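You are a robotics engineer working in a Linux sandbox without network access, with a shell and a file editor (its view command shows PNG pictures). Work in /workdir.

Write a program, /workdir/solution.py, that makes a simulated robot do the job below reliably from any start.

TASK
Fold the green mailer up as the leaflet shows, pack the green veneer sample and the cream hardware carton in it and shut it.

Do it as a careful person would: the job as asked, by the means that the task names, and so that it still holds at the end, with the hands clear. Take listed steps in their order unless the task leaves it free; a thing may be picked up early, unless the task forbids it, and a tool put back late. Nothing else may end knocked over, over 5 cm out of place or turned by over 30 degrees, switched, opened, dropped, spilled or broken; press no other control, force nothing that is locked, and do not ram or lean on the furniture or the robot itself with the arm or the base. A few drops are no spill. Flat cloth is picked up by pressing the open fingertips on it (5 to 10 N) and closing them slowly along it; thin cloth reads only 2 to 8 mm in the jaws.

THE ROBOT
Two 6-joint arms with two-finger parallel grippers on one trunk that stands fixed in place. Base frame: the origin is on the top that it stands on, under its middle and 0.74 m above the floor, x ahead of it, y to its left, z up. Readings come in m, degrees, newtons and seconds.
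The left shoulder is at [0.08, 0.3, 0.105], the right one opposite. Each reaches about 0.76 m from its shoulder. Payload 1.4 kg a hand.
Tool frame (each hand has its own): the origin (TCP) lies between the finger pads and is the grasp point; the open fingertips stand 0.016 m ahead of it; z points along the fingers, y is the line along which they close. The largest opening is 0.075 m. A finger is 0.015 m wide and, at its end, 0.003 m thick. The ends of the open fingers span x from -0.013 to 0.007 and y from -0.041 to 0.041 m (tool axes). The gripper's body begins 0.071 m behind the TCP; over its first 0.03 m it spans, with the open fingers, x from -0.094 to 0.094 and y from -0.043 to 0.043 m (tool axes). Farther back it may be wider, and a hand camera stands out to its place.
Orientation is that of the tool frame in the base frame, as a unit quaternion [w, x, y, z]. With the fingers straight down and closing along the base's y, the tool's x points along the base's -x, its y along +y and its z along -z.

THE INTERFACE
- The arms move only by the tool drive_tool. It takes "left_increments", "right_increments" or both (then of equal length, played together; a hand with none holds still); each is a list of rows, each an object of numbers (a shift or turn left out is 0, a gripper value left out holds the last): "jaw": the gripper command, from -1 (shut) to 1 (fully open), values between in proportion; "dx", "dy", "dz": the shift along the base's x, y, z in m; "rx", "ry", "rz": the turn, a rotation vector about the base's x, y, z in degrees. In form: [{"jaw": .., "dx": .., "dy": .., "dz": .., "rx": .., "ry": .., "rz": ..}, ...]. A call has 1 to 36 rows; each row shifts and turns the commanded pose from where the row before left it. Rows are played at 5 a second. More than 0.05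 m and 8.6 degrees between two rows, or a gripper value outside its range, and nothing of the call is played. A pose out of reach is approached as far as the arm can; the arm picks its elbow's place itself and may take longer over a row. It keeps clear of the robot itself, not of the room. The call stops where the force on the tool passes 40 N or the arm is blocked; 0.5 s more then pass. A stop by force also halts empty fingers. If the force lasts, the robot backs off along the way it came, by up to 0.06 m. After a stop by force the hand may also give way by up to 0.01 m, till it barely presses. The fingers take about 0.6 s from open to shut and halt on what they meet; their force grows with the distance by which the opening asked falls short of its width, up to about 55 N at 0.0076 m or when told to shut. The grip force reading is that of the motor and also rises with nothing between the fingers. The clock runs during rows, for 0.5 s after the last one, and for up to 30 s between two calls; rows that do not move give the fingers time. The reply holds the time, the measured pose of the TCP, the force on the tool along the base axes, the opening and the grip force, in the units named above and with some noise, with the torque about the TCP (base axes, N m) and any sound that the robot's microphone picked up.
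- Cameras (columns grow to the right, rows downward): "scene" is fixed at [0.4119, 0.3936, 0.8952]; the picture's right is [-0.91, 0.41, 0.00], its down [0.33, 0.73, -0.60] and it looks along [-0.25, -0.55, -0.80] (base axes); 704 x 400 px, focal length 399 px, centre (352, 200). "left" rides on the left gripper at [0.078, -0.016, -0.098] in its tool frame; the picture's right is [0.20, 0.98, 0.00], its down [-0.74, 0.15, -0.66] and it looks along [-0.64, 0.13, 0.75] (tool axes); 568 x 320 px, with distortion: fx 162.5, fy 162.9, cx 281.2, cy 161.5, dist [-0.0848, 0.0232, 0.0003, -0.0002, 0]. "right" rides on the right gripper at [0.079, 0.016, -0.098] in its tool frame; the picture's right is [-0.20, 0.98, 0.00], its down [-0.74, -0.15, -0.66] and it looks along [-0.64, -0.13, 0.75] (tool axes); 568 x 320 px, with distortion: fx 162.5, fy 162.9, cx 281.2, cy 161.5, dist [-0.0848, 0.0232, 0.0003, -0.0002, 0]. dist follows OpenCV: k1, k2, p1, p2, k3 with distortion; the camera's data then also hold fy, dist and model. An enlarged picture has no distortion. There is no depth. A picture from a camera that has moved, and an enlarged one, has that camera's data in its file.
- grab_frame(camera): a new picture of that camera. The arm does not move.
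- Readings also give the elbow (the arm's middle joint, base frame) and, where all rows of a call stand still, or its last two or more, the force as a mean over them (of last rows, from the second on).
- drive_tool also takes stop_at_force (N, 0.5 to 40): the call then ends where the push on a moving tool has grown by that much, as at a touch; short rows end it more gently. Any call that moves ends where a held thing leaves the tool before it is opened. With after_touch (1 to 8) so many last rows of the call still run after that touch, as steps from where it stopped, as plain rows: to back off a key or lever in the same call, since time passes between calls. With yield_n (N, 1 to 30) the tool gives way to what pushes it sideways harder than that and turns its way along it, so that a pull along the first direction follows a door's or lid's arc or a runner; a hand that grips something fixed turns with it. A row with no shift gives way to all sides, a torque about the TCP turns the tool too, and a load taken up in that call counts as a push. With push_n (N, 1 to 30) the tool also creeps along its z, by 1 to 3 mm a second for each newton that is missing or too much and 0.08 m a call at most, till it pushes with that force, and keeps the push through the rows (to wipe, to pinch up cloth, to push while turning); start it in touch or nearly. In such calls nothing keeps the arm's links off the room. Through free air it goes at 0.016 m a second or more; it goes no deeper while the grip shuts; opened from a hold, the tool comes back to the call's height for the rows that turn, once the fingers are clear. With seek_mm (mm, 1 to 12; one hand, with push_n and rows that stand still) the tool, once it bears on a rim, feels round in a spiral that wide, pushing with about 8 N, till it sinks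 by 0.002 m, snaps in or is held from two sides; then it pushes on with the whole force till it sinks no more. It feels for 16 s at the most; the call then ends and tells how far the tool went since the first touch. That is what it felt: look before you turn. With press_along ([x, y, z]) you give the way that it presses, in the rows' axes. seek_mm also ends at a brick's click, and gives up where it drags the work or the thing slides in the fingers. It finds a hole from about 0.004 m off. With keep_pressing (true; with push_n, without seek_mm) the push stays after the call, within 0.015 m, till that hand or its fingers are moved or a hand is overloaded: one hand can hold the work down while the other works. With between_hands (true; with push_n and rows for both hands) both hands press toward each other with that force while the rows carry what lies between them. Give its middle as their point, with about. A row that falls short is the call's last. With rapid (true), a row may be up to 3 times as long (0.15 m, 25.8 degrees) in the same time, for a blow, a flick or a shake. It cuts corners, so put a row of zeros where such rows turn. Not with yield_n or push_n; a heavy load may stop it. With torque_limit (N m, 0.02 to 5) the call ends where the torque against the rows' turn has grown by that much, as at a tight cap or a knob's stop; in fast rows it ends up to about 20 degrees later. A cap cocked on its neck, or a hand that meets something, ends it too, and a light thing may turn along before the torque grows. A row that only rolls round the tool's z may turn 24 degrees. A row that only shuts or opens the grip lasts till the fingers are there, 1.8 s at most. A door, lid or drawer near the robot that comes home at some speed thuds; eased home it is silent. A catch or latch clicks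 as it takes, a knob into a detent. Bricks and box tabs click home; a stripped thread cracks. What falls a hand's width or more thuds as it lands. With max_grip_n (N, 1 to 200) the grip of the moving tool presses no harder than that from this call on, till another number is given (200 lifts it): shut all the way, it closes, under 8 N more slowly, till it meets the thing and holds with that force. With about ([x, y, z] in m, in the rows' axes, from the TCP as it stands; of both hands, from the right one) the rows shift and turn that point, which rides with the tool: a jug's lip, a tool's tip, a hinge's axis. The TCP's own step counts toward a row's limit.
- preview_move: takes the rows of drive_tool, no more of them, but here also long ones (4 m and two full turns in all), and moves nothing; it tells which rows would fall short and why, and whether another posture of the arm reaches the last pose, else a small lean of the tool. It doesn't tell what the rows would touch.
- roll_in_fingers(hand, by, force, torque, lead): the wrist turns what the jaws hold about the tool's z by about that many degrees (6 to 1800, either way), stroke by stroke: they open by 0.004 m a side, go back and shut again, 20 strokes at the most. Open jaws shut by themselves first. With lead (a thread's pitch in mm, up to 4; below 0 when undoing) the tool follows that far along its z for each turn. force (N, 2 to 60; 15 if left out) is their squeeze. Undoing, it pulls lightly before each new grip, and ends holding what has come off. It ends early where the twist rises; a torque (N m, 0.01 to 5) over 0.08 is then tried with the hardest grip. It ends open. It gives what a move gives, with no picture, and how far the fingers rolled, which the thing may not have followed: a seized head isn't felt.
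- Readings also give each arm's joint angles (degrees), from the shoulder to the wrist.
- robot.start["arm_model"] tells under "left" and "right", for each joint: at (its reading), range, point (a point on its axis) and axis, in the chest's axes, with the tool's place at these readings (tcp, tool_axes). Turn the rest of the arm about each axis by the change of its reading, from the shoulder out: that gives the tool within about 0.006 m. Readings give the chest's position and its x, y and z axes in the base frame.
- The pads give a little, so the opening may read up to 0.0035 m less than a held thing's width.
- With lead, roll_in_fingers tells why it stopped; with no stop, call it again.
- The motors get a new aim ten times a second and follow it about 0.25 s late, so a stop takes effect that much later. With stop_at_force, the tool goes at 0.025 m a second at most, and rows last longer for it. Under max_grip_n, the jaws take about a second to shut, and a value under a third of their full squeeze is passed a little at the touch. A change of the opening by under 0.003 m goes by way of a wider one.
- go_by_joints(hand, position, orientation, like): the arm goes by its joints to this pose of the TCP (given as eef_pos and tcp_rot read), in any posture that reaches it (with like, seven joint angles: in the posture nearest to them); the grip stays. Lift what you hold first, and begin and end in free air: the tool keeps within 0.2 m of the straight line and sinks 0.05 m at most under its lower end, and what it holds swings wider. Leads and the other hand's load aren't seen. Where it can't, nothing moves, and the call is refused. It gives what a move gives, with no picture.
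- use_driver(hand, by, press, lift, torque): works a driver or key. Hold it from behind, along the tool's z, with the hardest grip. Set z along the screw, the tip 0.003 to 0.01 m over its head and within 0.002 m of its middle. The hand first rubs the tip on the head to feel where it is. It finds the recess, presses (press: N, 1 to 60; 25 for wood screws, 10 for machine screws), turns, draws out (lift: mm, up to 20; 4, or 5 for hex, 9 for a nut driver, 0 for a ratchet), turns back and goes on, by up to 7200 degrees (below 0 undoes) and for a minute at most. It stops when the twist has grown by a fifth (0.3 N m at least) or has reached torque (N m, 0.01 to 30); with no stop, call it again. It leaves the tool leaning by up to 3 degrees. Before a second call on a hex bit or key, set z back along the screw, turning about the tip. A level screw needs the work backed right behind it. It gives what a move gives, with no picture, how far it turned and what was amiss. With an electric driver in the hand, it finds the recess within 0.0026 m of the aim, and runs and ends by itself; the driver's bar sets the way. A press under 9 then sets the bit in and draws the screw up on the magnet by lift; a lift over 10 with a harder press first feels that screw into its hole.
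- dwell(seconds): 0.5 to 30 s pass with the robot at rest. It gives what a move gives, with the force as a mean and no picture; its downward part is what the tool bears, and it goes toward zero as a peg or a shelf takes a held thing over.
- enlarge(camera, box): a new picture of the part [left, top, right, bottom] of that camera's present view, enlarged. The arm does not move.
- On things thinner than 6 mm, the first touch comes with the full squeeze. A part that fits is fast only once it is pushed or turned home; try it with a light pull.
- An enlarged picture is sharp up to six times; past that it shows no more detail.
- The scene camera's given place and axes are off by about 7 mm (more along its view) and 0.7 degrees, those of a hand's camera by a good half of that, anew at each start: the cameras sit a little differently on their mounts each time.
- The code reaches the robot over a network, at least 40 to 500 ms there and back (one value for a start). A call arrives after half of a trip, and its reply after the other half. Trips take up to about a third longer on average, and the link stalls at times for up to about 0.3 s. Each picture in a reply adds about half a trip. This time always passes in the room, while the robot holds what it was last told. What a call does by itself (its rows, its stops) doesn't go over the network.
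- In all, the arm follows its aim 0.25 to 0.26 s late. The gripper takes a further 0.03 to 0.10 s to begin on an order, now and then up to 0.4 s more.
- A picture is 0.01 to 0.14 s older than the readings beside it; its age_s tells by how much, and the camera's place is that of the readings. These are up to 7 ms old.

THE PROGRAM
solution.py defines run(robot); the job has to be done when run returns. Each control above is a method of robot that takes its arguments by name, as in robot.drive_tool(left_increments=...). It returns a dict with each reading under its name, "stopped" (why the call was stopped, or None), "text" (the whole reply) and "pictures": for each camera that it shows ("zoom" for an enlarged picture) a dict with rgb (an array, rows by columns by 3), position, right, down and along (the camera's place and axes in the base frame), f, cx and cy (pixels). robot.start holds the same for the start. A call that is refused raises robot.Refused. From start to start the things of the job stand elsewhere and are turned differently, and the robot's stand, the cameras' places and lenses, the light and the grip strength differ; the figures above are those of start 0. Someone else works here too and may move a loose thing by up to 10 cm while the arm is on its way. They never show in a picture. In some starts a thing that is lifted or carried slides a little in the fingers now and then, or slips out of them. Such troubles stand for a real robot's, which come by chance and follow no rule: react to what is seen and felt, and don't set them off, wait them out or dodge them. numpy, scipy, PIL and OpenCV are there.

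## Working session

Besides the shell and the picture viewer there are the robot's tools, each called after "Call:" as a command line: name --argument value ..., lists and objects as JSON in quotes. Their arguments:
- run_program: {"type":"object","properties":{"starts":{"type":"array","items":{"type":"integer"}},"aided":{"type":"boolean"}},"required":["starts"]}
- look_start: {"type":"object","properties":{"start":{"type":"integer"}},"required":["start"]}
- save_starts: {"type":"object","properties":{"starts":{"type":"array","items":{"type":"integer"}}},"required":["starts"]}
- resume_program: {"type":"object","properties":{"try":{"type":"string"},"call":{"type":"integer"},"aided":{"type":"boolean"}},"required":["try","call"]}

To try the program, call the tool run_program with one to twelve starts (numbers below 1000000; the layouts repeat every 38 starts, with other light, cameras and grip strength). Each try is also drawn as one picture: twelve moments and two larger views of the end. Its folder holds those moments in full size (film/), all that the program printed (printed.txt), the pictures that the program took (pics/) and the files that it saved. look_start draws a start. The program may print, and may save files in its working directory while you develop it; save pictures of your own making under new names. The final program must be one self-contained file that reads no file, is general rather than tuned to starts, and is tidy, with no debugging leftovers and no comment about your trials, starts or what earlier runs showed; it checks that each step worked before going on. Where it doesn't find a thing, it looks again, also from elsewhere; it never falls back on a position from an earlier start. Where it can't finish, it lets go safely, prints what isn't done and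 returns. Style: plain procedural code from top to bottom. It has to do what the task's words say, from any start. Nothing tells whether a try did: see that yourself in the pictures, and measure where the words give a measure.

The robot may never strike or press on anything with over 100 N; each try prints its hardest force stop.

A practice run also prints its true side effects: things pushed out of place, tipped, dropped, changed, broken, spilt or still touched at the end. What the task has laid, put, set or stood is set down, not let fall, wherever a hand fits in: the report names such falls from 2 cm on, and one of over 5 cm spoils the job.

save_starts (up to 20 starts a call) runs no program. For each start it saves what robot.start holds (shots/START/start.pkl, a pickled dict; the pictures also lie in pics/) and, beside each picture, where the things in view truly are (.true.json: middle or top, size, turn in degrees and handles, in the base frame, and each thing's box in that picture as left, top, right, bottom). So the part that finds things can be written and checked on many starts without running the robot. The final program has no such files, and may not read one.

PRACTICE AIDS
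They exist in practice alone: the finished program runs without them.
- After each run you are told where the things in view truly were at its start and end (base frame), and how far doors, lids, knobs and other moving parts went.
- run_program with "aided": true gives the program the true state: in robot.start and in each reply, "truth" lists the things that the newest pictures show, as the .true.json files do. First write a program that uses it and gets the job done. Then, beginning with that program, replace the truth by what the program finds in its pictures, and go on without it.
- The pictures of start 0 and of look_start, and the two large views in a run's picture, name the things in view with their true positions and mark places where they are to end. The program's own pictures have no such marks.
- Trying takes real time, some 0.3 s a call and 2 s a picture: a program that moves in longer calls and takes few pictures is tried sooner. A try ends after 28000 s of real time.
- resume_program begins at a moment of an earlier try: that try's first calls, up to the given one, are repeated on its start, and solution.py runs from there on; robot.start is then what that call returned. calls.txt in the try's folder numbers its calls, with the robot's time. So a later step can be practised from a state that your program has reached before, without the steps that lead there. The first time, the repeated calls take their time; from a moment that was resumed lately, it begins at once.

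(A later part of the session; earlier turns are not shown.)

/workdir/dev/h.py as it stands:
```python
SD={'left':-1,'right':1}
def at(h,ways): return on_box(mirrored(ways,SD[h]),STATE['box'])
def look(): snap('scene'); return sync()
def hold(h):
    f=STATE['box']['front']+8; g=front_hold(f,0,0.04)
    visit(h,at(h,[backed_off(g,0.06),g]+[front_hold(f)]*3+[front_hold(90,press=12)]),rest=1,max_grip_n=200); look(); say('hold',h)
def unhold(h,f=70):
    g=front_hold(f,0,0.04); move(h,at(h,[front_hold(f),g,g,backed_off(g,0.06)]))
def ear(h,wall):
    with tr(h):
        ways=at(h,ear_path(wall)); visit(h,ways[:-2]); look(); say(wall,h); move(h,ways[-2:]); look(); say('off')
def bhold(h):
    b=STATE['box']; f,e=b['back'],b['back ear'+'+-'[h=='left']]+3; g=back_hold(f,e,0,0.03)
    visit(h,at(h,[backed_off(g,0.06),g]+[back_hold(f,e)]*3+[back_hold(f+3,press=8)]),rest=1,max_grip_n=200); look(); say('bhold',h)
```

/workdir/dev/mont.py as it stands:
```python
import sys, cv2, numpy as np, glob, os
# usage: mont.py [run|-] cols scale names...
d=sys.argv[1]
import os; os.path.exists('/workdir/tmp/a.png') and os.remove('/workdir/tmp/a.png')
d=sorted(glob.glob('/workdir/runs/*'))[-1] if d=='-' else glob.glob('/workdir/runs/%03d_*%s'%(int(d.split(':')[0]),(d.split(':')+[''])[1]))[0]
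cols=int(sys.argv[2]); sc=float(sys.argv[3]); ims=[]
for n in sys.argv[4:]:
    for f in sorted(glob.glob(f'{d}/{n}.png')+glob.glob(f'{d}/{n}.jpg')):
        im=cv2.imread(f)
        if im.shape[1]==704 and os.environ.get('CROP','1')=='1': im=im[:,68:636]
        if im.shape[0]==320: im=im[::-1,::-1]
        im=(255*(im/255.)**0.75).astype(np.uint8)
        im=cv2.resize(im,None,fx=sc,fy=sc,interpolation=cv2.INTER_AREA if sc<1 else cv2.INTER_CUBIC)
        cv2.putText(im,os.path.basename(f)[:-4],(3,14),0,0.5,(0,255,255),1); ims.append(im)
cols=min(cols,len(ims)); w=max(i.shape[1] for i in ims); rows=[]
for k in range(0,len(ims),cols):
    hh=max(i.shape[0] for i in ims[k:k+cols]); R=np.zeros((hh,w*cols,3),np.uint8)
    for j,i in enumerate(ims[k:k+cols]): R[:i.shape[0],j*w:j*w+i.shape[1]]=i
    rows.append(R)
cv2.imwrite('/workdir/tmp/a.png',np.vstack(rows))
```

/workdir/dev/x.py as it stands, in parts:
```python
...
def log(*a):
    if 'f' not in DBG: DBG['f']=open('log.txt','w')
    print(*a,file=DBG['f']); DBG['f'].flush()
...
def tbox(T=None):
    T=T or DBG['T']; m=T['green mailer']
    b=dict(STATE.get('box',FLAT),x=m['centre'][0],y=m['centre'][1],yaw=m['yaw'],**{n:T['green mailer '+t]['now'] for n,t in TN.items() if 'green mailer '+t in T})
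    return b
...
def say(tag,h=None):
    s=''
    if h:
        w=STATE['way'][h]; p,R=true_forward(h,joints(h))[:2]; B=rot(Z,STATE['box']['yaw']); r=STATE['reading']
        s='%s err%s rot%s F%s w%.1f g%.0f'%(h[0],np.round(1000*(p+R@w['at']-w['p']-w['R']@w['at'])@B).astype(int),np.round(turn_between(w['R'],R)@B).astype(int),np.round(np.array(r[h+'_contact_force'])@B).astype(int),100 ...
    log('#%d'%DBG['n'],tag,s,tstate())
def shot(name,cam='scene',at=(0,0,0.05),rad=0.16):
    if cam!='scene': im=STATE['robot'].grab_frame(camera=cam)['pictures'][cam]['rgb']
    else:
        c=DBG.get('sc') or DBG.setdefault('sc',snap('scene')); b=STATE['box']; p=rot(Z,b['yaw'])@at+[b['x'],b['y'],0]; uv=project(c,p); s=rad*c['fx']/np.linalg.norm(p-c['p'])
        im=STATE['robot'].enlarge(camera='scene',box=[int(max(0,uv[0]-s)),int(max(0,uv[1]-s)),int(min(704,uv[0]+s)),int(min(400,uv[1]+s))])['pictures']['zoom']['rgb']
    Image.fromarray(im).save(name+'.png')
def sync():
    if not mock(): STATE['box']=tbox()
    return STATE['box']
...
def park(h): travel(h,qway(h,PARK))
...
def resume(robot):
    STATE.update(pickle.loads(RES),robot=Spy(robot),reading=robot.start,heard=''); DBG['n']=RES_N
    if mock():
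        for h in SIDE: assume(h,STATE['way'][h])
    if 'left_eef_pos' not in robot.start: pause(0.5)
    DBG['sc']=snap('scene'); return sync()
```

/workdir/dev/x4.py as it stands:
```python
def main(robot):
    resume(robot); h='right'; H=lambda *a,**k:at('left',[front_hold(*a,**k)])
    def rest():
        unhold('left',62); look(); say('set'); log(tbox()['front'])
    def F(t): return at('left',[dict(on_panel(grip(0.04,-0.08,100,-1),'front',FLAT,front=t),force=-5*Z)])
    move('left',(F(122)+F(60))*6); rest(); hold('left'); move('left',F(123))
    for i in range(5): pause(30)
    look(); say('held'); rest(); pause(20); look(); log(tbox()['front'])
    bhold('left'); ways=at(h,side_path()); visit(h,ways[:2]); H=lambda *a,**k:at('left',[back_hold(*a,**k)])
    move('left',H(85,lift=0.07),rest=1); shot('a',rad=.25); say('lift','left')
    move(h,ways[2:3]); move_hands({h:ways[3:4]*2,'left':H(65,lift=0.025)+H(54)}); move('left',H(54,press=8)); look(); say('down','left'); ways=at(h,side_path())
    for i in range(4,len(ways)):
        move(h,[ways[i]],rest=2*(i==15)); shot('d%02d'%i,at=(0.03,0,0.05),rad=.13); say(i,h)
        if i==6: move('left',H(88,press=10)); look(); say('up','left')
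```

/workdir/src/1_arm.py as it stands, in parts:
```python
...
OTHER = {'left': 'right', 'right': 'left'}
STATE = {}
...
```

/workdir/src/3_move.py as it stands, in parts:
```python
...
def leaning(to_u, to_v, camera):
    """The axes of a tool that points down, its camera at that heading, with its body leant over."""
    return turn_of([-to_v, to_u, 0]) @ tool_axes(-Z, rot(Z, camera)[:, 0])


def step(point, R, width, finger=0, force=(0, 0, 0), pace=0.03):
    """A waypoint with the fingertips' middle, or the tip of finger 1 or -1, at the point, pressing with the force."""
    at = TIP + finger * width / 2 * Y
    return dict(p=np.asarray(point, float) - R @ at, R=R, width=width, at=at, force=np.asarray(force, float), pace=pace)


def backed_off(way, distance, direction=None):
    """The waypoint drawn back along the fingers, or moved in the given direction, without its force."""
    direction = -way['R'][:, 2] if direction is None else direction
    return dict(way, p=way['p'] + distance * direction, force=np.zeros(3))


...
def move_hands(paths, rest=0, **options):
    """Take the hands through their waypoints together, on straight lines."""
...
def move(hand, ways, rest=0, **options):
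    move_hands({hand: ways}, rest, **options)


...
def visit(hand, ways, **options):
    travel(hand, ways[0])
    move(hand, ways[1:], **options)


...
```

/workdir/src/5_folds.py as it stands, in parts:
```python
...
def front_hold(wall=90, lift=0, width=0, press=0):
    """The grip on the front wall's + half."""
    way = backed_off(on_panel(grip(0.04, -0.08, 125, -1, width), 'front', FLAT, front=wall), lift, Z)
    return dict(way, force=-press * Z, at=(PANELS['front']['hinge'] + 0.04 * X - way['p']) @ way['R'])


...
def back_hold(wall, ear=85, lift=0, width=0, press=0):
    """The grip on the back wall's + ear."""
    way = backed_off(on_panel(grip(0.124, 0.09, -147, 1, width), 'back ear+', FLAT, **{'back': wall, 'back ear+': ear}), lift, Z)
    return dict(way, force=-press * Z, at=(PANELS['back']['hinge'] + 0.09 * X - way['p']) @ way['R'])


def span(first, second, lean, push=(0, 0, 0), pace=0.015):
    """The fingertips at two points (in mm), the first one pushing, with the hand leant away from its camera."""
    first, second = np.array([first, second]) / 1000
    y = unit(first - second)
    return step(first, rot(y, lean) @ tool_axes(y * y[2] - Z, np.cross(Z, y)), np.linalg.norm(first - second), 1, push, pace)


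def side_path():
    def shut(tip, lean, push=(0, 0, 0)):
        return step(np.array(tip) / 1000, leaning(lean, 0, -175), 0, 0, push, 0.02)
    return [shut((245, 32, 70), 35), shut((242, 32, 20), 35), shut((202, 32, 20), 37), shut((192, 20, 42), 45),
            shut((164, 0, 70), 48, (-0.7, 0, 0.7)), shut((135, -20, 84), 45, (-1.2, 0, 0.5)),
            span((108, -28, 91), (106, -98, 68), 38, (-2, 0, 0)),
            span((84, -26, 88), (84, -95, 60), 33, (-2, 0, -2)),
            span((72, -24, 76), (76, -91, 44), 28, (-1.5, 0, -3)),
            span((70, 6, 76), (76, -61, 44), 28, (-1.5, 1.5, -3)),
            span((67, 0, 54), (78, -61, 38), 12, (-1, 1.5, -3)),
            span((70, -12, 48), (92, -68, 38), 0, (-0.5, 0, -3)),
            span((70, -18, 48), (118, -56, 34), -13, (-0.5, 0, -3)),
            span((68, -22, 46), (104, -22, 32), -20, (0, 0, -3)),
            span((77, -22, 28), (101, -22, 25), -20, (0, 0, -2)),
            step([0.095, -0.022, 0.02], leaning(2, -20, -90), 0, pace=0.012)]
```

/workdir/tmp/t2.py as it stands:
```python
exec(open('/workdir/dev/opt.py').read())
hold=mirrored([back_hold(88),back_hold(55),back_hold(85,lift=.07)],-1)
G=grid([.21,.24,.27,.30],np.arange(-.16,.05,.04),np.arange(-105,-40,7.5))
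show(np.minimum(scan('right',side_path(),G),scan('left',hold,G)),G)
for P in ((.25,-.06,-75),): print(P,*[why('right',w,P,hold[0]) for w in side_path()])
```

```bash
cd /workdir && python3 - <<'EOF'
s=open('src/5_folds.py').read(); i=s.index('            span((67, 0, 54)')
s=s[:i]+'''            span((66, 0, 62), (80, -61, 40), 24, (-1.5, 1.5, -3)),
            span((66, -12, 60), (98, -68, 38), 16, (-1, 0, -3)),
            span((66, -20, 60), (118, -52, 34), -5, (-1, 0, -3)),
            span((66, -24, 58), (103, -24, 35), -20, (0, 0, -3)),
            span((66, -24, 45), (101, -24, 32), -20, (0, 0, -3)),
            span((77, -24, 28), (101, -24, 25), -20, (0, 0, -2)),
            step([0.095, -0.024, 0.02], leaning(2, -20, -90), 0, pace=0.012)]


'''
open('src/5_folds.py','w').write(s)
s=open('dev/x4.py').read()
s=s.replace("bhold('left'); ways","bhold('left'); STATE['box'].update(x=.26,y=-.045,yaw=-80); move('left',at('left',[back_hold(62),back_hold(62,press=8)])); look(); say('moved','left'); ways").replace('i==15','i==16')
open('dev/x4.py','w').write(s)
EOF
sed -i 's/(.25,-.06,-75)/(.26,-.045,-80)/' tmp/t2.py; python3 tmp/t2.py | tail -1; ./mo 26 dev/res.py dev/h.py dev/x4.py
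```

```text
(0.26, -0.045, -80) 12J4 23J4 27J4 21J4 19J4 21J4 25J3 21J3 18J3 23J3 30J3 32oth14,26 35J3 31J3 34J3 38J3 39J3
mock: sim 258 s, 41 calls, cpu 2.6 s
```

Call:
resume_program --try "033_start26" --call 133 --aided true

```text
start 26: the program ran to its end; ended at 581 s after 63 calls; force stops 0; side effects: sample box right front ear is still touched; sample box left back ear is still touched; picture: runs/035_start26/film.png
truly, at the start (base frame, m): green mailer middle [0.246, -0.018, 0.002], turned 49.0 degrees; green veneer sample middle [0.312, -0.277, 0.008], turned -155.0 degrees; green mailer inside top [0.243, -0.016, 0.003], turned 49.0 degrees; cream hardware carton middle [0.254, 0.339, 0.009], turned 5.0 degrees; green mailer right inner wall middle [0.373, 0.131, 0.002], turned to 0.0 degrees (shut 90.0, open 0.0); green mailer right wall top middle [0.352, 0.105, 0.002], turned to 0.0 degrees (shut 90.0, open 0.0); green mailer left front ear middle [0.233, -0.165, 0.002], turned to -0.0 degrees (shut 90.0, open 0.0); green mailer right back ear middle [0.259, 0.128, 0.002], turned to 0.0 degrees (shut 90.0, open 0.0); green mailer right outer wall middle [0.33, 0.08, 0.002], turned to -0.0 degrees (shut 90.0, open 0.0); green mailer front wall middle [0.312, -0.075, 0.002], turned to 0.0 degrees (shut 90.0, open 0.0); green mailer right lid wing middle [0.186, 0.177, 0.002], turned to 0.0 degrees (shut 90.0, open 0.0); green mailer right front ear middle [0.389, 0.017, 0.002], turned to -0.0 degrees (shut 90.0, open 0.0); green mailer left outer wall middle [0.162, -0.116, 0.002], turned to -0.0 degrees (shut 90.0, open 0.0); green mailer left wall top middle [0.14, -0.142, 0.002], turned to 0.0 degrees (shut 90.0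, open 0.0); green mailer left inner wall middle [0.118, -0.167, 0.002], turned to 0.0 degrees (shut 90.0, open 0.0); green mailer back wall middle [0.18, 0.038, 0.002], turned to -0.0 degrees (shut 90.0, open 0.0)
truly, at the end (base frame, m): green mailer middle [0.267, -0.053, 0.002], turned -78.0 degrees; green veneer sample middle [0.337, -0.297, 0.008], turned -131.0 degrees; green mailer inside top [0.271, -0.052, 0.003], turned -78.0 degrees; cream hardware carton middle [0.254, 0.339, 0.009], turned 5.0 degrees; green mailer right front ear middle [0.238, -0.158, 0.039], turned to 87.2 degrees (shut 90.0, open 0.0); green mailer left back ear middle [0.279, 0.05, 0.032], turned to 82.1 degrees (shut 90.0, open 0.0); green mailer left outer wall middle [0.24, 0.073, 0.002], turned to 1.1 degrees (shut 90.0, open 0.0); green mailer right outer wall middle [0.294, -0.179, 0.006], turned to 7.4 degrees (shut 90.0, open 0.0); green mailer left front ear middle [0.19, 0.043, 0.037], turned to 52.3 degrees (shut 90.0, open 0.0); green mailer left wall top middle [0.233, 0.106, 0.003], turned to 1.1 degrees (shut 90.0, open 0.0); green mailer left lid wing middle [0.297, 0.063, 0.119], turned to 26.4 degrees (shut 90.0, open 0.0); green mailer right wall top middle [0.301, -0.212, 0.01], turned to 2.7 degrees (shut 90.0, open 0.0); green mailer right back ear middle [0.326, -0.151, 0.032], turned to 56.5 degrees (shut 90.0, open 0.0); green mailer front wall middle [0.196, -0.068, 0.027], turned to 58.2 degrees (shut 90.0, open 0.0); green mailer left inner wall middle [0.226, 0.139, 0.005], turned to 1.0 degrees (shut 90.0, open 0.0); green mailer back wall middle [0.324, -0.041, 0.032], turned to 86.7 degrees (shut 90.0, open 0.0)
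truly, parts that move: green mailer right inner wall turns from 90 (shut) to 0 (open) degrees: 0 at the start, 0 to 2.1 on the way, 2.1 at the end; green mailer right wall top turns from 90 (shut) to 0 (open) degrees: 0 at the start, 0 to 2.7 on the way, 2.7 at the end; green mailer left front ear turns from 90 (shut) to 0 (open) degrees: -0 at the start, -0 to 63 on the way, 52.3 at the end; green mailer right back ear turns from 90 (shut) to 0 (open) degrees: 0 at the start, 0 to 56.7 on the way, 56.5 at the end; green mailer right outer wall turns from 90 (shut) to 0 (open) degrees: -0 at the start, -2.6 to 7.5 on the way, 7.4 at the end; green mailer front wall turns from 90 (shut) to 0 (open) degrees: 0 at the start, 0 to 95 on the way, 58.2 at the end; green mailer right lid wing turns from 90 (shut) to 0 (open) degrees: 0 at the start, -0.5 to 0 on the way, -0.4 at the end; green mailer right front ear turns from 90 (shut) to 0 (open) degrees: -0 at the start, -0 to 87.2 on the way, 87.2 at the end
```

```bash
cd /workdir && ./lg; python3 dev/mont.py - 4 0.5 'a*' 'd0[689]*' 'd1[1346]*'
```

```text
== 035_start26
#141 set M251,-35,-100 F=55 B=50 fe+=61 be+=56 fe-=62 be-=58 w-=26
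55.3
#144 hold l err[-1 -4 -2] rot[-1 0 0] F[1 -1 10] w2.0 g60 M250,-35,-100 F=90
#151 held M280,-84,-107 tilt13 F=95 o+=-3 fe+=52 o-=-3 fe-=53
#153 set M286,-86,-109 F=60 o+=0 o-=1
59.8
59.8
#158 bhold l err[1 0 0] rot[0 -1 0] F[0 0 9] w2.0 g60 M287,-87,-108 B=52 be-=84
#160 moved l err[5 1 0] rot[0 -1 -1] F[2 1 8] w2.0 g60 M260,-48,-82 tilt1 B=61 be-=86
#164 lift l err[-6 -3 -6] rot[-1 1 0] F[0 1 0] w2.0 g60 M282,-47,-71 tilt25 B=58 be-=73
#168 down l err[3 -1 0] rot[0 -1 0] F[-2 0 8] w2.0 g60 M261,-51,-81 tilt2 B=55 o+=6 t+=3 i+=2 be-=84
#170 4 r err[0 1 2] rot[0 1 0] F[1 0 0] w0.0 g42 M261,-51,-81 tilt2 
#172 5 r err[-2 0 3] rot[0 1 0] F[2 1 0] w0.0 g43 M261,-51,-81 tilt2 
#174 6 r err[-4 -1 4] rot[0 2 1] F[1 1 2] w73.6 g0 M261,-51,-81 tilt2 
#176 up l err[2 -3 -1] rot[-1 0 -1] F[-1 1 11] w2.0 g60 M261,-51,-81 B=86
#178 7 r err[0 -7 -6] rot[-2 0 1] F[1 0 1] w73.6 g0 M261,-51,-81 
#180 8 r err[2 -11 -13] rot[-3 -1 0] F[1 0 0] w73.6 g0 M261,-51,-81 
#182 9 r err[4 -9 -15] rot[-3 -2 -1] F[-1 -1 -1] w73.6 g0 M263,-52,-80 F=65
#184 10 r err[4 -4 -9] rot[-1 -2 0] F[1 0 -1] w66.5 g0 M267,-53,-78 F=67 be-=82
#186 11 r err[4 -7 -9] rot[-2 -1 0] F[-1 1 1] w67.7 g0 M268,-54,-78 F=60
#188 12 r err[3 -7 -8] rot[-3 -1 0] F[1 1 1] w66.5 g0 M268,-54,-78 
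#190 13 r err[7 -8 -11] rot[-2 -3 -1] F[0 -1 1] w43.3 g0 M268,-54,-78 fe+=70
#192 14 r err[9 -8 -10] rot[-2 -2 0] F[1 1 0] w37.6 g0 M268,-54,-78 
#194 15 r err[6 -7 -5] rot[-2 -1 0] F[1 0 0] w23.8 g0 M267,-54,-78 F=58 fe+=79
#196 16 r err[5 -6 0] rot[-1 -1 0] F[2 -1 2] w2.0 g60 M267,-53,-78 fe+=87
```

```bash
cd /workdir && python3 dev/mont.py - 3 0.7 'a*' 'd04*' 'd09*'
```

```text
(no output)
```

View /workdir/tmp/a.png

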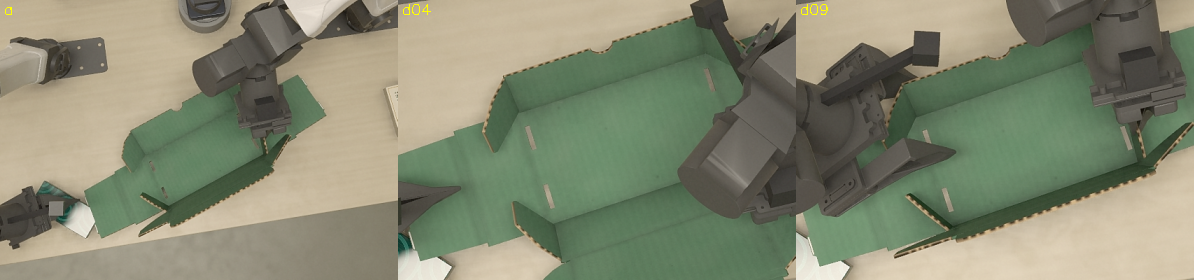

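```bash
cd /workdir
python3 - <<'EOF'
s=open('src/5_folds.py').read(); i=s.index('    return [shut((245')
s=s[:i]+'''    return [shut((245, -32, 70), 35), shut((242, -32, 20), 35), shut((202, -32, 20), 37), shut((190, -25, 42), 45),
            shut((163, -15, 68), 48, (-0.7, 0, 0.7)), shut((134, -8, 82), 45, (-1.2, 0, 0.5)),
            span((107, -6, 88), (112, -72, 60), 38, (-2, 0, 0)),
            span((81, -6, 84), (86, -62, 52), 33, (-2, 0, -4)),
            span((72, -6, 72), (82, -61, 44), 28, (-1.5, 0, -4.5)),
            span((71, -6, 59), (84, -61, 37), 22, (-1.5, 0, -4.5)),
            span((71, -12, 58), (100, -68, 36), 16, (-1.5, 0, -4.5)),
            span((71, -20, 58), (120, -52, 32), -5, (-1.5, 0, -4.5)),
            span((71, -24, 57), (103, -24, 37), -20, (-1, 0, -4.5)),
            span((69, -24, 45), (101, -24, 32), -20, (0, 0, -4)),
            span((77, -24, 28), (101, -24, 25), -20, (0, 0, -3)),
            step([0.095, -0.024, 0.02], leaning(2, -20, -90), 0, pace=0.012)]


'''
open('src/5_folds.py','w').write(s)
EOF
cat > dev/x4.py <<'EOF'
def main(robot):
    resume(robot); h='right'; H=lambda *a,**k:at('left',[front_hold(*a,**k)])
    move('left',H(85)); STATE['box'].update(x=.255,y=.005,yaw=-74); move('left',H(85)+H(90,press=10)); look(); say('moved','left')
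    ways=at(h,side_path()); visit(h,ways[:2])
    move('left',H(90,0.07),rest=1)
    move(h,ways[2:3]); move_hands({h:ways[3:4]*2,'left':H(65,0.025)+H(54)}); move('left',H(54,press=8)); look(); say('down','left'); ways=at(h,side_path())
    for i in range(4,len(ways)):
        move(h,[ways[i]],rest=2*(i==15)); shot('d%02d'%i,at=(0.03,0,0.05),rad=.13); say(i,h)
        if i==6: move('left',H(89,press=10)); look(); say('up','left')
        if i==7:
            unhold('left',88); look(); say('alone',h); bhold('left'); move('left',at('left',[back_hold(89,press=10)])); look(); say('back up','left'); ways=at(h,side_path())
EOF
./mo 26 dev/res.py dev/h.py dev/x4.py
```

```text
mock: sim 44 s, 27 calls, cpu 2.1 s
```

Call:
resume_program --try "033_start26" --call 133 --aided true

```text
start 26: the program ran to its end; ended at 360 s after 44 calls; force stops 0; side effects: sample box left back ear is still touched; sample box right side is still touched; sample box right inner is still touched; picture: runs/036_start26/film.png
truly, at the start (base frame, m): green mailer middle [0.246, -0.018, 0.002], turned 49.0 degrees; green veneer sample middle [0.312, -0.277, 0.008], turned -155.0 degrees; green mailer inside top [0.243, -0.016, 0.003], turned 49.0 degrees; cream hardware carton middle [0.254, 0.339, 0.009], turned 5.0 degrees; green mailer right inner wall middle [0.373, 0.131, 0.002], turned to 0.0 degrees (shut 90.0, open 0.0); green mailer right wall top middle [0.352, 0.105, 0.002], turned to 0.0 degrees (shut 90.0, open 0.0); green mailer left front ear middle [0.233, -0.165, 0.002], turned to -0.0 degrees (shut 90.0, open 0.0); green mailer right back ear middle [0.259, 0.128, 0.002], turned to 0.0 degrees (shut 90.0, open 0.0); green mailer right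 outer wall middle [0.33, 0.08, 0.002], turned to -0.0 degrees (shut 90.0, open 0.0); green mailer front wall middle [0.312, -0.075, 0.002], turned to 0.0 degrees (shut 90.0, open 0.0); green mailer right lid wing middle [0.186, 0.177, 0.002], turned to 0.0 degrees (shut 90.0, open 0.0); green mailer right front ear middle [0.389, 0.017, 0.002], turned to -0.0 degrees (shut 90.0, open 0.0); green mailer left outer wall middle [0.162, -0.116, 0.002], turned to -0.0 degrees (shut 90.0, open 0.0); green mailer left wall top middle [0.14, -0.142, 0.002], turned to 0.0 degrees (shut 90.0, open 0.0); green mailer left inner wall middle [0.118, -0.167, 0.002], turned to 0.0 degrees (shut 90.0, open 0.0); green mailer back wall middle [0.18, 0.038, 0.002], turned to -0.0 degrees (shut 90.0, open 0.0)
truly, at the end (base frame, m): green mailer middle [0.257, 0.009, 0.002], turned -74.0 degrees; green veneer sample middle [0.312, -0.277, 0.008], turned -155.0 degrees; green mailer inside top [0.261, 0.01, 0.003], turned -74.0 degrees; cream hardware carton middle [0.254, 0.339, 0.009], turned 5.0 degrees; green mailer right front ear middle [0.248, -0.092, 0.034], turned to 89.5 degrees (shut 90.0, open 0.0); green mailer left back ear middle [0.262, 0.111, 0.031], turned to 85.7 degrees (shut 90.0, open 0.0); green mailer right inner wall middle [0.282, -0.079, 0.035], turned to 109.1 degrees (shut 90.0, open 0.0); green mailer right outer wall middle [0.283, -0.086, 0.032], turned to 89.8 degrees (shut 90.0, open 0.0); green mailer right wall top middle [0.283, -0.083, 0.064], turned to 69.5 degrees (shut 90.0, open 0.0); green mailer left outer wall middle [0.222, 0.133, 0.002], turned to 0.4 degrees (shut 90.0, open 0.0); green mailer left front ear middle [0.191, 0.101,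 0.033], turned to 63.0 degrees (shut 90.0, open 0.0); green mailer right back ear middle [0.314, -0.074, 0.031], turned to 89.5 degrees (shut 90.0, open 0.0); green mailer left wall top middle [0.213, 0.166, 0.002], turned to -0.0 degrees (shut 90.0, open 0.0); green mailer left lid wing middle [0.277, 0.126, 0.118], turned to 25.7 degrees (shut 90.0, open 0.0); green mailer front wall middle [0.198, -0.008, 0.031], turned to 82.2 degrees (shut 90.0, open 0.0); green mailer back wall middle [0.312, 0.024, 0.032], turned to 88.5 degrees (shut 90.0, open 0.0)
truly, parts that move: green mailer right inner wall turns from 90 (shut) to 0 (open) degrees: 0 at the start, 0 to 109.1 on the way, 109.1 at the end; green mailer right wall top turns from 90 (shut) to 0 (open) degrees: 0 at the start, 0 to 93 on the way, 69.5 at the end; green mailer left front ear turns from 90 (shut) to 0 (open) degrees: -0 at the start, -0 to 63 on the way, 63 at the end; green mailer right back ear turns from 90 (shut) to 0 (open) degrees: 0 at the start, 0 to 93.9 on the way, 89.5 at the end; green mailer right outer wall turns from 90 (shut) to 0 (open) degrees: -0 at the start, -0 to 90.4 on the way, 89.8 at the end; green mailer front wall turns from 90 (shut) to 0 (open) degrees: 0 at the start, 0 to 89.8 on the way, 82.2 at the end; green mailer right lid wing turns from 90 (shut) to 0 (open) degrees: 0 at the start, -0.5 to 0 on the way, -0.5 at the end; green mailer right front ear turns from 90 (shut) to 0 (open) degrees: -0 at the start, -0 to 90 on the way, 89.5 at the end
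```

```bash
cd /workdir && ./lg; python3 dev/mont.py - 3 0.6 'd0[79]*' 'd1[1235]*'
```

```text
== 036_start26
#137 moved l err[1 -2 0] rot[0 0 -1] F[1 -1 12] w2.0 g60 M255,3,-75 F=89 B=53 fe+=62 be+=57 fe-=63 be-=58 w-=26
#144 down l err[0 -1 0] rot[-1 0 0] F[1 0 8] w2.0 g60 M258,8,-74 F=54 B=51 o+=20 t+=9 i+=8
#146 4 r err[1 -1 -4] rot[0 -1 0] F[0 -1 0] w0.0 g42 M258,8,-74 o+=45 t+=7 i+=6
#148 5 r err[0 -1 -1] rot[0 0 0] F[2 0 0] w0.0 g42 M257,8,-74 o+=67 fe+=74 be+=74
#150 6 r err[-1 3 4] rot[1 1 0] F[2 2 -1] w71.6 g1 M257,8,-74 tilt2 F=56 o+=86 fe+=87 be+=86
#152 up l err[0 -4 0] rot[0 0 -1] F[-1 -2 10] w2.0 g60 M256,7,-75 F=88 t+=5 i+=4 fe+=89
#154 7 r err[3 -2 -3] rot[-1 -1 0] F[2 0 4] w64.9 g4 M257,7,-74 o+=90 t+=30 i+=18 be+=94
#156 alone r err[3 -2 -3] rot[-1 0 0] F[2 0 4] w64.8 g3 M257,7,-74 
#159 bhold l err[0 1 0] rot[0 0 -1] F[-2 -1 10] w2.0 g59 M257,8,-74 B=53 be-=85
#161 back up l err[3 -2 -1] rot[-1 0 0] F[-2 0 13] w2.0 g60 M257,8,-74 B=88 be+=90
#163 8 r err[4 -2 -4] rot[-1 -1 -1] F[2 0 5] w63.1 g2 M257,9,-74 t+=75 i+=14
#165 9 r err[-4 -4 1] rot[0 1 1] F[-1 0 4] w61.5 g1 M257,8,-74 F=86 o+=86 t+=92 i+=18
#167 10 r err[-4 3 2] rot[1 1 0] F[-1 1 4] w66.8 g1 M257,8,-74 
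#169 11 r err[-3 6 1] rot[1 1 0] F[-1 1 2] w64.8 g1 M257,8,-74 i+=16
#171 12 r err[0 -1 -1] rot[-1 0 -1] F[-1 1 2] w38.1 g2 M257,8,-74 t+=88 i+=30
#173 13 r err[1 -2 -2] rot[0 0 0] F[0 1 3] w34.7 g1 M257,8,-74 o+=88 t+=93 i+=43
#175 14 r err[0 -2 -1] rot[0 0 0] F[1 -1 2] w22.6 g1 M257,8,-74 i+=66
#177 15 r err[-2 -2 6] rot[0 1 0] F[-1 0 4] w10.4 g47 M257,9,-74 F=82 o+=90 t+=70 i+=108
```

```bash
cd /workdir; cat > dev/x5.py <<'EOF'
def fine_state(): b=tbox(); log('    o%.1f t%.1f i%.1f F%.1f B%.1f'%(b['outer+'],b['top+'],b['inner+'],b['front'],b['back']))
def main(robot):
    resume(robot); h='right'
    S=lambda z,w,F=0,lean=0:at(h,[step([0.1,-0.01,z/1000],leaning(lean,-24,-90),w/1000,-1,-F*Z,0.006)])
    for z,w,F in ((32,19,3),(28,15,4),(24,12,5),(20,9,8),(16,6,12),(12,3,20)):
        move(h,S(z,w,F),max_grip_n=10); look(); say((z,w),h); fine_state()
    move(h,S(12,0,20),rest=3,max_grip_n=200); look(); say('hard',h); fine_state(); shot('a','left'); shot('b',h)
    move(h,S(20,22),rest=1); look(); say('open',h); fine_state()
EOF
./rs 36 175; ./mo 26 dev/res.py dev/h.py dev/x5.py
```

```text
mock: sim 11 s, 10 calls, cpu 0.3 s
```

Call:
resume_program --try "036_start26" --call 175 --aided true

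```text
start 26: the program ran to its end; ended at 372 s after 19 calls; force stops 0; side effects: sample box left back ear is still touched; picture: runs/037_start26/film.png
truly, at the start (base frame, m): green mailer middle [0.246, -0.018, 0.002], turned 49.0 degrees; green veneer sample middle [0.312, -0.277, 0.008], turned -155.0 degrees; green mailer inside top [0.243, -0.016, 0.003], turned 49.0 degrees; cream hardware carton middle [0.254, 0.339, 0.009], turned 5.0 degrees; green mailer right inner wall middle [0.373, 0.131, 0.002], turned to 0.0 degrees (shut 90.0, open 0.0); green mailer right wall top middle [0.352, 0.105, 0.002], turned to 0.0 degrees (shut 90.0, open 0.0); green mailer left front ear middle [0.233, -0.165, 0.002], turned to -0.0 degrees (shut 90.0, open 0.0); green mailer right back ear middle [0.259, 0.128, 0.002], turned to 0.0 degrees (shut 90.0, open 0.0); green mailer right outer wall middle [0.33, 0.08, 0.002], turned to -0.0 degrees (shut 90.0, open 0.0); green mailer front wall middle [0.312, -0.075, 0.002], turned to 0.0 degrees (shut 90.0, open 0.0); green mailer right lid wing middle [0.186, 0.177, 0.002], turned to 0.0 degrees (shut 90.0, open 0.0); green mailer right front ear middle [0.389, 0.017, 0.002], turned to -0.0 degrees (shut 90.0, open 0.0); green mailer left outer wall middle [0.162, -0.116, 0.002], turned to -0.0 degrees (shut 90.0, open 0.0); green mailer left wall top middle [0.14, -0.142, 0.002], turned to 0.0 degrees (shut 90.0, open 0.0); green mailer left inner wall middle [0.118, -0.167, 0.002], turned to 0.0 degrees (shut 90.0, open 0.0); green mailer back wall middle [0.18, 0.038, 0.002], turned to -0.0 degrees (shut 90.0, open 0.0)
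truly, at the end (base frame, m): green mailer middle [0.258, 0.009, 0.002], turned -74.0 degrees; green veneer sample middle [0.312, -0.277, 0.008], turned -155.0 degrees; green mailer inside top [0.262, 0.01, 0.003], turned -74.0 degrees; cream hardware carton middle [0.254, 0.339, 0.009], turned 5.0 degrees; green mailer right front ear middle [0.251, -0.093, 0.034], turned to 89.7 degrees (shut 90.0, open 0.0); green mailer right inner wall middle [0.284, -0.079, 0.034], turned to 104.0 degrees (shut 90.0, open 0.0); green mailer right outer wall middle [0.286, -0.086, 0.032], turned to 89.7 degrees (shut 90.0, open 0.0); green mailer left back ear middle [0.262, 0.111, 0.031], turned to 85.0 degrees (shut 90.0, open 0.0); green mailer right wall top middle [0.285, -0.083, 0.063], turned to 75.1 degrees (shut 90.0, open 0.0); green mailer left outer wall middle [0.222, 0.132, 0.002], turned to 0.4 degrees (shut 90.0, open 0.0); green mailer left front ear middle [0.191, 0.1, 0.033], turned to 63.0 degrees (shut 90.0, open 0.0); green mailer left wall top middle [0.212, 0.165, 0.002], turned to -0.0 degrees (shut 90.0, open 0.0); green mailer left lid wing middle [0.276, 0.126, 0.118], turned to 25.7 degrees (shut 90.0, open 0.0); green mailer front wall middle [0.2, -0.009, 0.032], turned to 82.6 degrees (shut 90.0, open 0.0); green mailer left inner wall middle [0.203, 0.197, 0.002], turned to -0.0 degrees (shut 90.0, open 0.0); green mailer back wall middle [0.313, 0.025, 0.032], turned to 88.7 degrees (shut 90.0, open 0.0)
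truly, parts that move: green mailer right inner wall turns from 90 (shut) to 0 (open) degrees: 0 at the start, 0 to 110 on the way, 104 at the end; green mailer right wall top turns from 90 (shut) to 0 (open) degrees: 0 at the start, 0 to 93 on the way, 75.1 at the end; green mailer left front ear turns from 90 (shut) to 0 (open) degrees: -0 at the start, -0 to 63 on the way, 63 at the end; green mailer right back ear turns from 90 (shut) to 0 (open) degrees: 0 at the start, 0 to 93.9 on the way, 89.5 at the end; green mailer right outer wall turns from 90 (shut) to 0 (open) degrees: -0 at the start, -0 to 90.4 on the way, 89.7 at the end; green mailer front wall turns from 90 (shut) to 0 (open) degrees: 0 at the start, 0 to 89.8 on the way, 82.6 at the end; green mailer right lid wing turns from 90 (shut) to 0 (open) degrees: 0 at the start, -0.5 to 0 on the way, -0.5 at the end; green mailer right front ear turns from 90 (shut) to 0 (open) degrees: -0 at the start, -0 to 90 on the way, 89.7 at the end
```

```bash
cd /workdir && ./lg
```

```text
== 037_start26
#178 (32, 19) r err[-1 -14 -6] rot[-3 1 0] F[0 -2 2] w21.4 g9 M258,8,-74 F=84 B=88 o+=89 t+=92 i+=71 fe+=89 be+=89 fe-=63 be-=85 w-=26
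 o89.0 t91.9 i71.1 F84.5 B88.5
#180 (28, 15) r err[-2 -14 -3] rot[-3 1 0] F[0 -1 7] w21.4 g9 M258,8,-74 
 o89.0 t91.8 i71.3 F84.4 B88.5
#182 (24, 12) r err[-3 -14 1] rot[-3 1 0] F[-1 -3 11] w21.4 g9 M258,8,-74 
 o89.0 t91.6 i71.5 F84.4 B88.5
#184 (20, 9) r err[-5 -15 5] rot[-3 2 1] F[0 -5 16] w21.3 g8 M258,8,-74 
 o89.0 t91.5 i71.7 F84.4 B88.5
#186 (16, 6) r err[-6 -16 6] rot[-3 2 1] F[-1 -4 20] w21.4 g10 M258,8,-74 
 o89.0 t91.4 i71.9 F84.4 B88.5
#188 (12, 3) r err[-7 -19 4] rot[-4 2 1] F[0 -3 26] w21.9 g12 M258,8,-74 
 o89.0 t91.1 i72.2 F84.3 B88.6
#190 hard r err[-3 -18 2] rot[-4 1 1] F[-5 -1 28] w8.8 g56 M258,9,-74 F=82 t+=70 i+=110
 o89.9 t70.1 i110.0 F82.3 B88.6
#194 open r err[2 -2 -2] rot[-1 0 0] F[-1 1 0] w21.9 g0 M258,9,-74 t+=75 i+=104
 o89.7 t75.1 i104.0 F82.6 B88.7
```

```bash
cd /workdir && python3 - <<'EOF'
import pickle
P=pickle.load(open('runs/037_start26/pics.pkl','rb'))
print([k for k in P[-1][3]]); 
for p in P: print(p[0],[l for l in p[3]['text'].split('\n') if 'click' in l or 'sound' in l or 'heard' in l],end=' ')
print(P[-1][4]['green mailer right inner wall'])
from PIL import Image
im=Image.open('runs/037_start26/a.png'); im2=Image.open('runs/037_start26/b.png'); o=Image.new('RGB',(1136,320)); o.paste(im); o.paste(im2,(568,0)); o.save('tmp/a.png')
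EOF
```

```text
['stopped', 'text', 'time', 'left_eef_pos', 'left_tcp_rot', 'left_contact_force', 'left_moment', 'left_width', 'left_grip_force', 'left_joint angles', 'left_elbow', 'right_eef_pos', 'right_tcp_rot', 'right_contact_force', 'right_moment', 'right_width', 'right_grip_force', 'right_joint angles', 'right_elbow', "right joints allow a turn about the tool's z of", 'chest position', 'chest axes']
176 [] 178 [] 180 [] 182 [] 184 [] 186 [] 188 [] 190 [] 191 [] 192 [] 194 [] {'name': 'green mailer right inner wall', 'centre': [0.284, -0.079, 0.034], 'handles': [[0.284, -0.079, 0.012]], 'moves': 'turns', 'axis': [-0.96, -0.28, 0.0], 'pivot': [0.284, -0.08, 0.064], 'now': 104.0, 'shut_open': [90.0, 0.0]}
```

View /workdir/tmp/a.png

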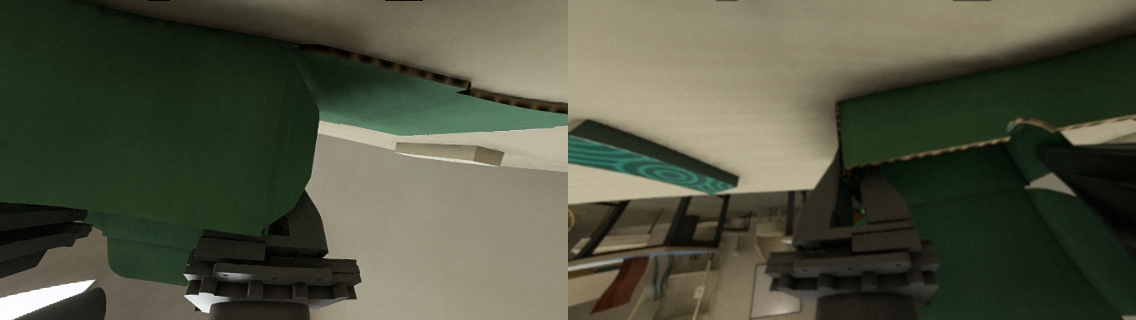

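```bash
cd /workdir
cat >> src/5_folds.py <<'EOF'
def seat_path():
    """One finger rights the front wall while the other presses the double wall's top."""
    above = span((91, -2, 82), (86, -72, 60), 15)
    return [backed_off(above, 0.03), above, span((91, -2, 66), (86, -72, 44), 15, (0, 0, -3), 0.008),
            span((91, -2, 66), (86, -58, 48), 15, (0, 0, -3), 0.008)] + [span((91, -2, 64), (86, -58, 46), 15, (0, 0, -16))] * 3 + [
            span((91, -2, 66), (86, -68, 45), 15), backed_off(above, 0.03)]


EOF
cat >> dev/h.py <<'EOF'
def fine_state(s='+'): b=tbox(); log('    o%.1f t%.1f i%.1f F%.1f B%.1f'%(b['outer'+s],b['top'+s],b['inner'+s],b['front'],b['back']))
def lift_flap(h):
    o=OTHER[h]; H=lambda *a,**k:at(o,[front_hold(*a,**k)])
    ways=at(h,side_path()); visit(h,ways[:2]); move(o,H(90,0.07),rest=1)
    move(h,ways[2:3]); move_hands({h:ways[3:4]*3,o:H(65,0.025)+H(54)+H(54,press=8)}); look(); say('down',o)
def shift(h,*pose):
    move(h,at(h,[front_hold(85)])); STATE['box'].update(zip(('x','y','yaw'),pose)); move(h,at(h,[front_hold(85),front_hold(90,press=10)])); look(); say('moved',h)
EOF
cat > dev/x4.py <<'EOF'
def main(robot):
    resume(robot); unhold('left'); park('left'); look(); hold('right'); lift_flap('left'); h='left'
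    P=side_path(); up=dict(P[5],p=P[5]['p']+[-0.04,0,0.005],force=np.array([-2.5,0,0])); move(h,at(h,P[4:6]+[up,up,backed_off(P[5],0),backed_off(P[4],0.02),backed_off(P[4],0.07)])); look(); say('set')
    unhold('right',62); park('right'); look(); hold('left'); shift('left',.255,.005,-74)
    h='right'; lift_flap(h); ways=at(h,side_path())
    move(h,ways[4:7]); move('left',at('left',[front_hold(89,press=10)])); move(h,ways[7:8]); unhold('left',88); look(); say('alone',h)
    bhold('left'); move('left',at('left',[back_hold(89,press=10)])); look(); say('back up','left'); ways=at(h,side_path())
    move(h,ways[8:],rest=3); look(); fine_state(); g=dict(ways[-1],width=0.03); move(h,[g,g,backed_off(g,0.06)]); look(); fine_state()
    ways=at(h,seat_path()); move(h,ways[:4]); look(); say('on',h); fine_state(); move(h,ways[4:7]); shot('a',rad=.13); say('pressed',h); fine_state(); move(h,ways[7:]); look(); fine_state()
    g=back_hold(86,width=0.02); move('left',at('left',[g,g,backed_off(g,0.06)])); sync(); park('left'); park('right'); shot('b',rad=.2); fine_state(); say('end')
EOF
./rs 33 133; ./mo 26 dev/res.py dev/h.py dev/x4.py
```

```text
mock: sim 105 s, 39 calls, cpu 1.5 s
```

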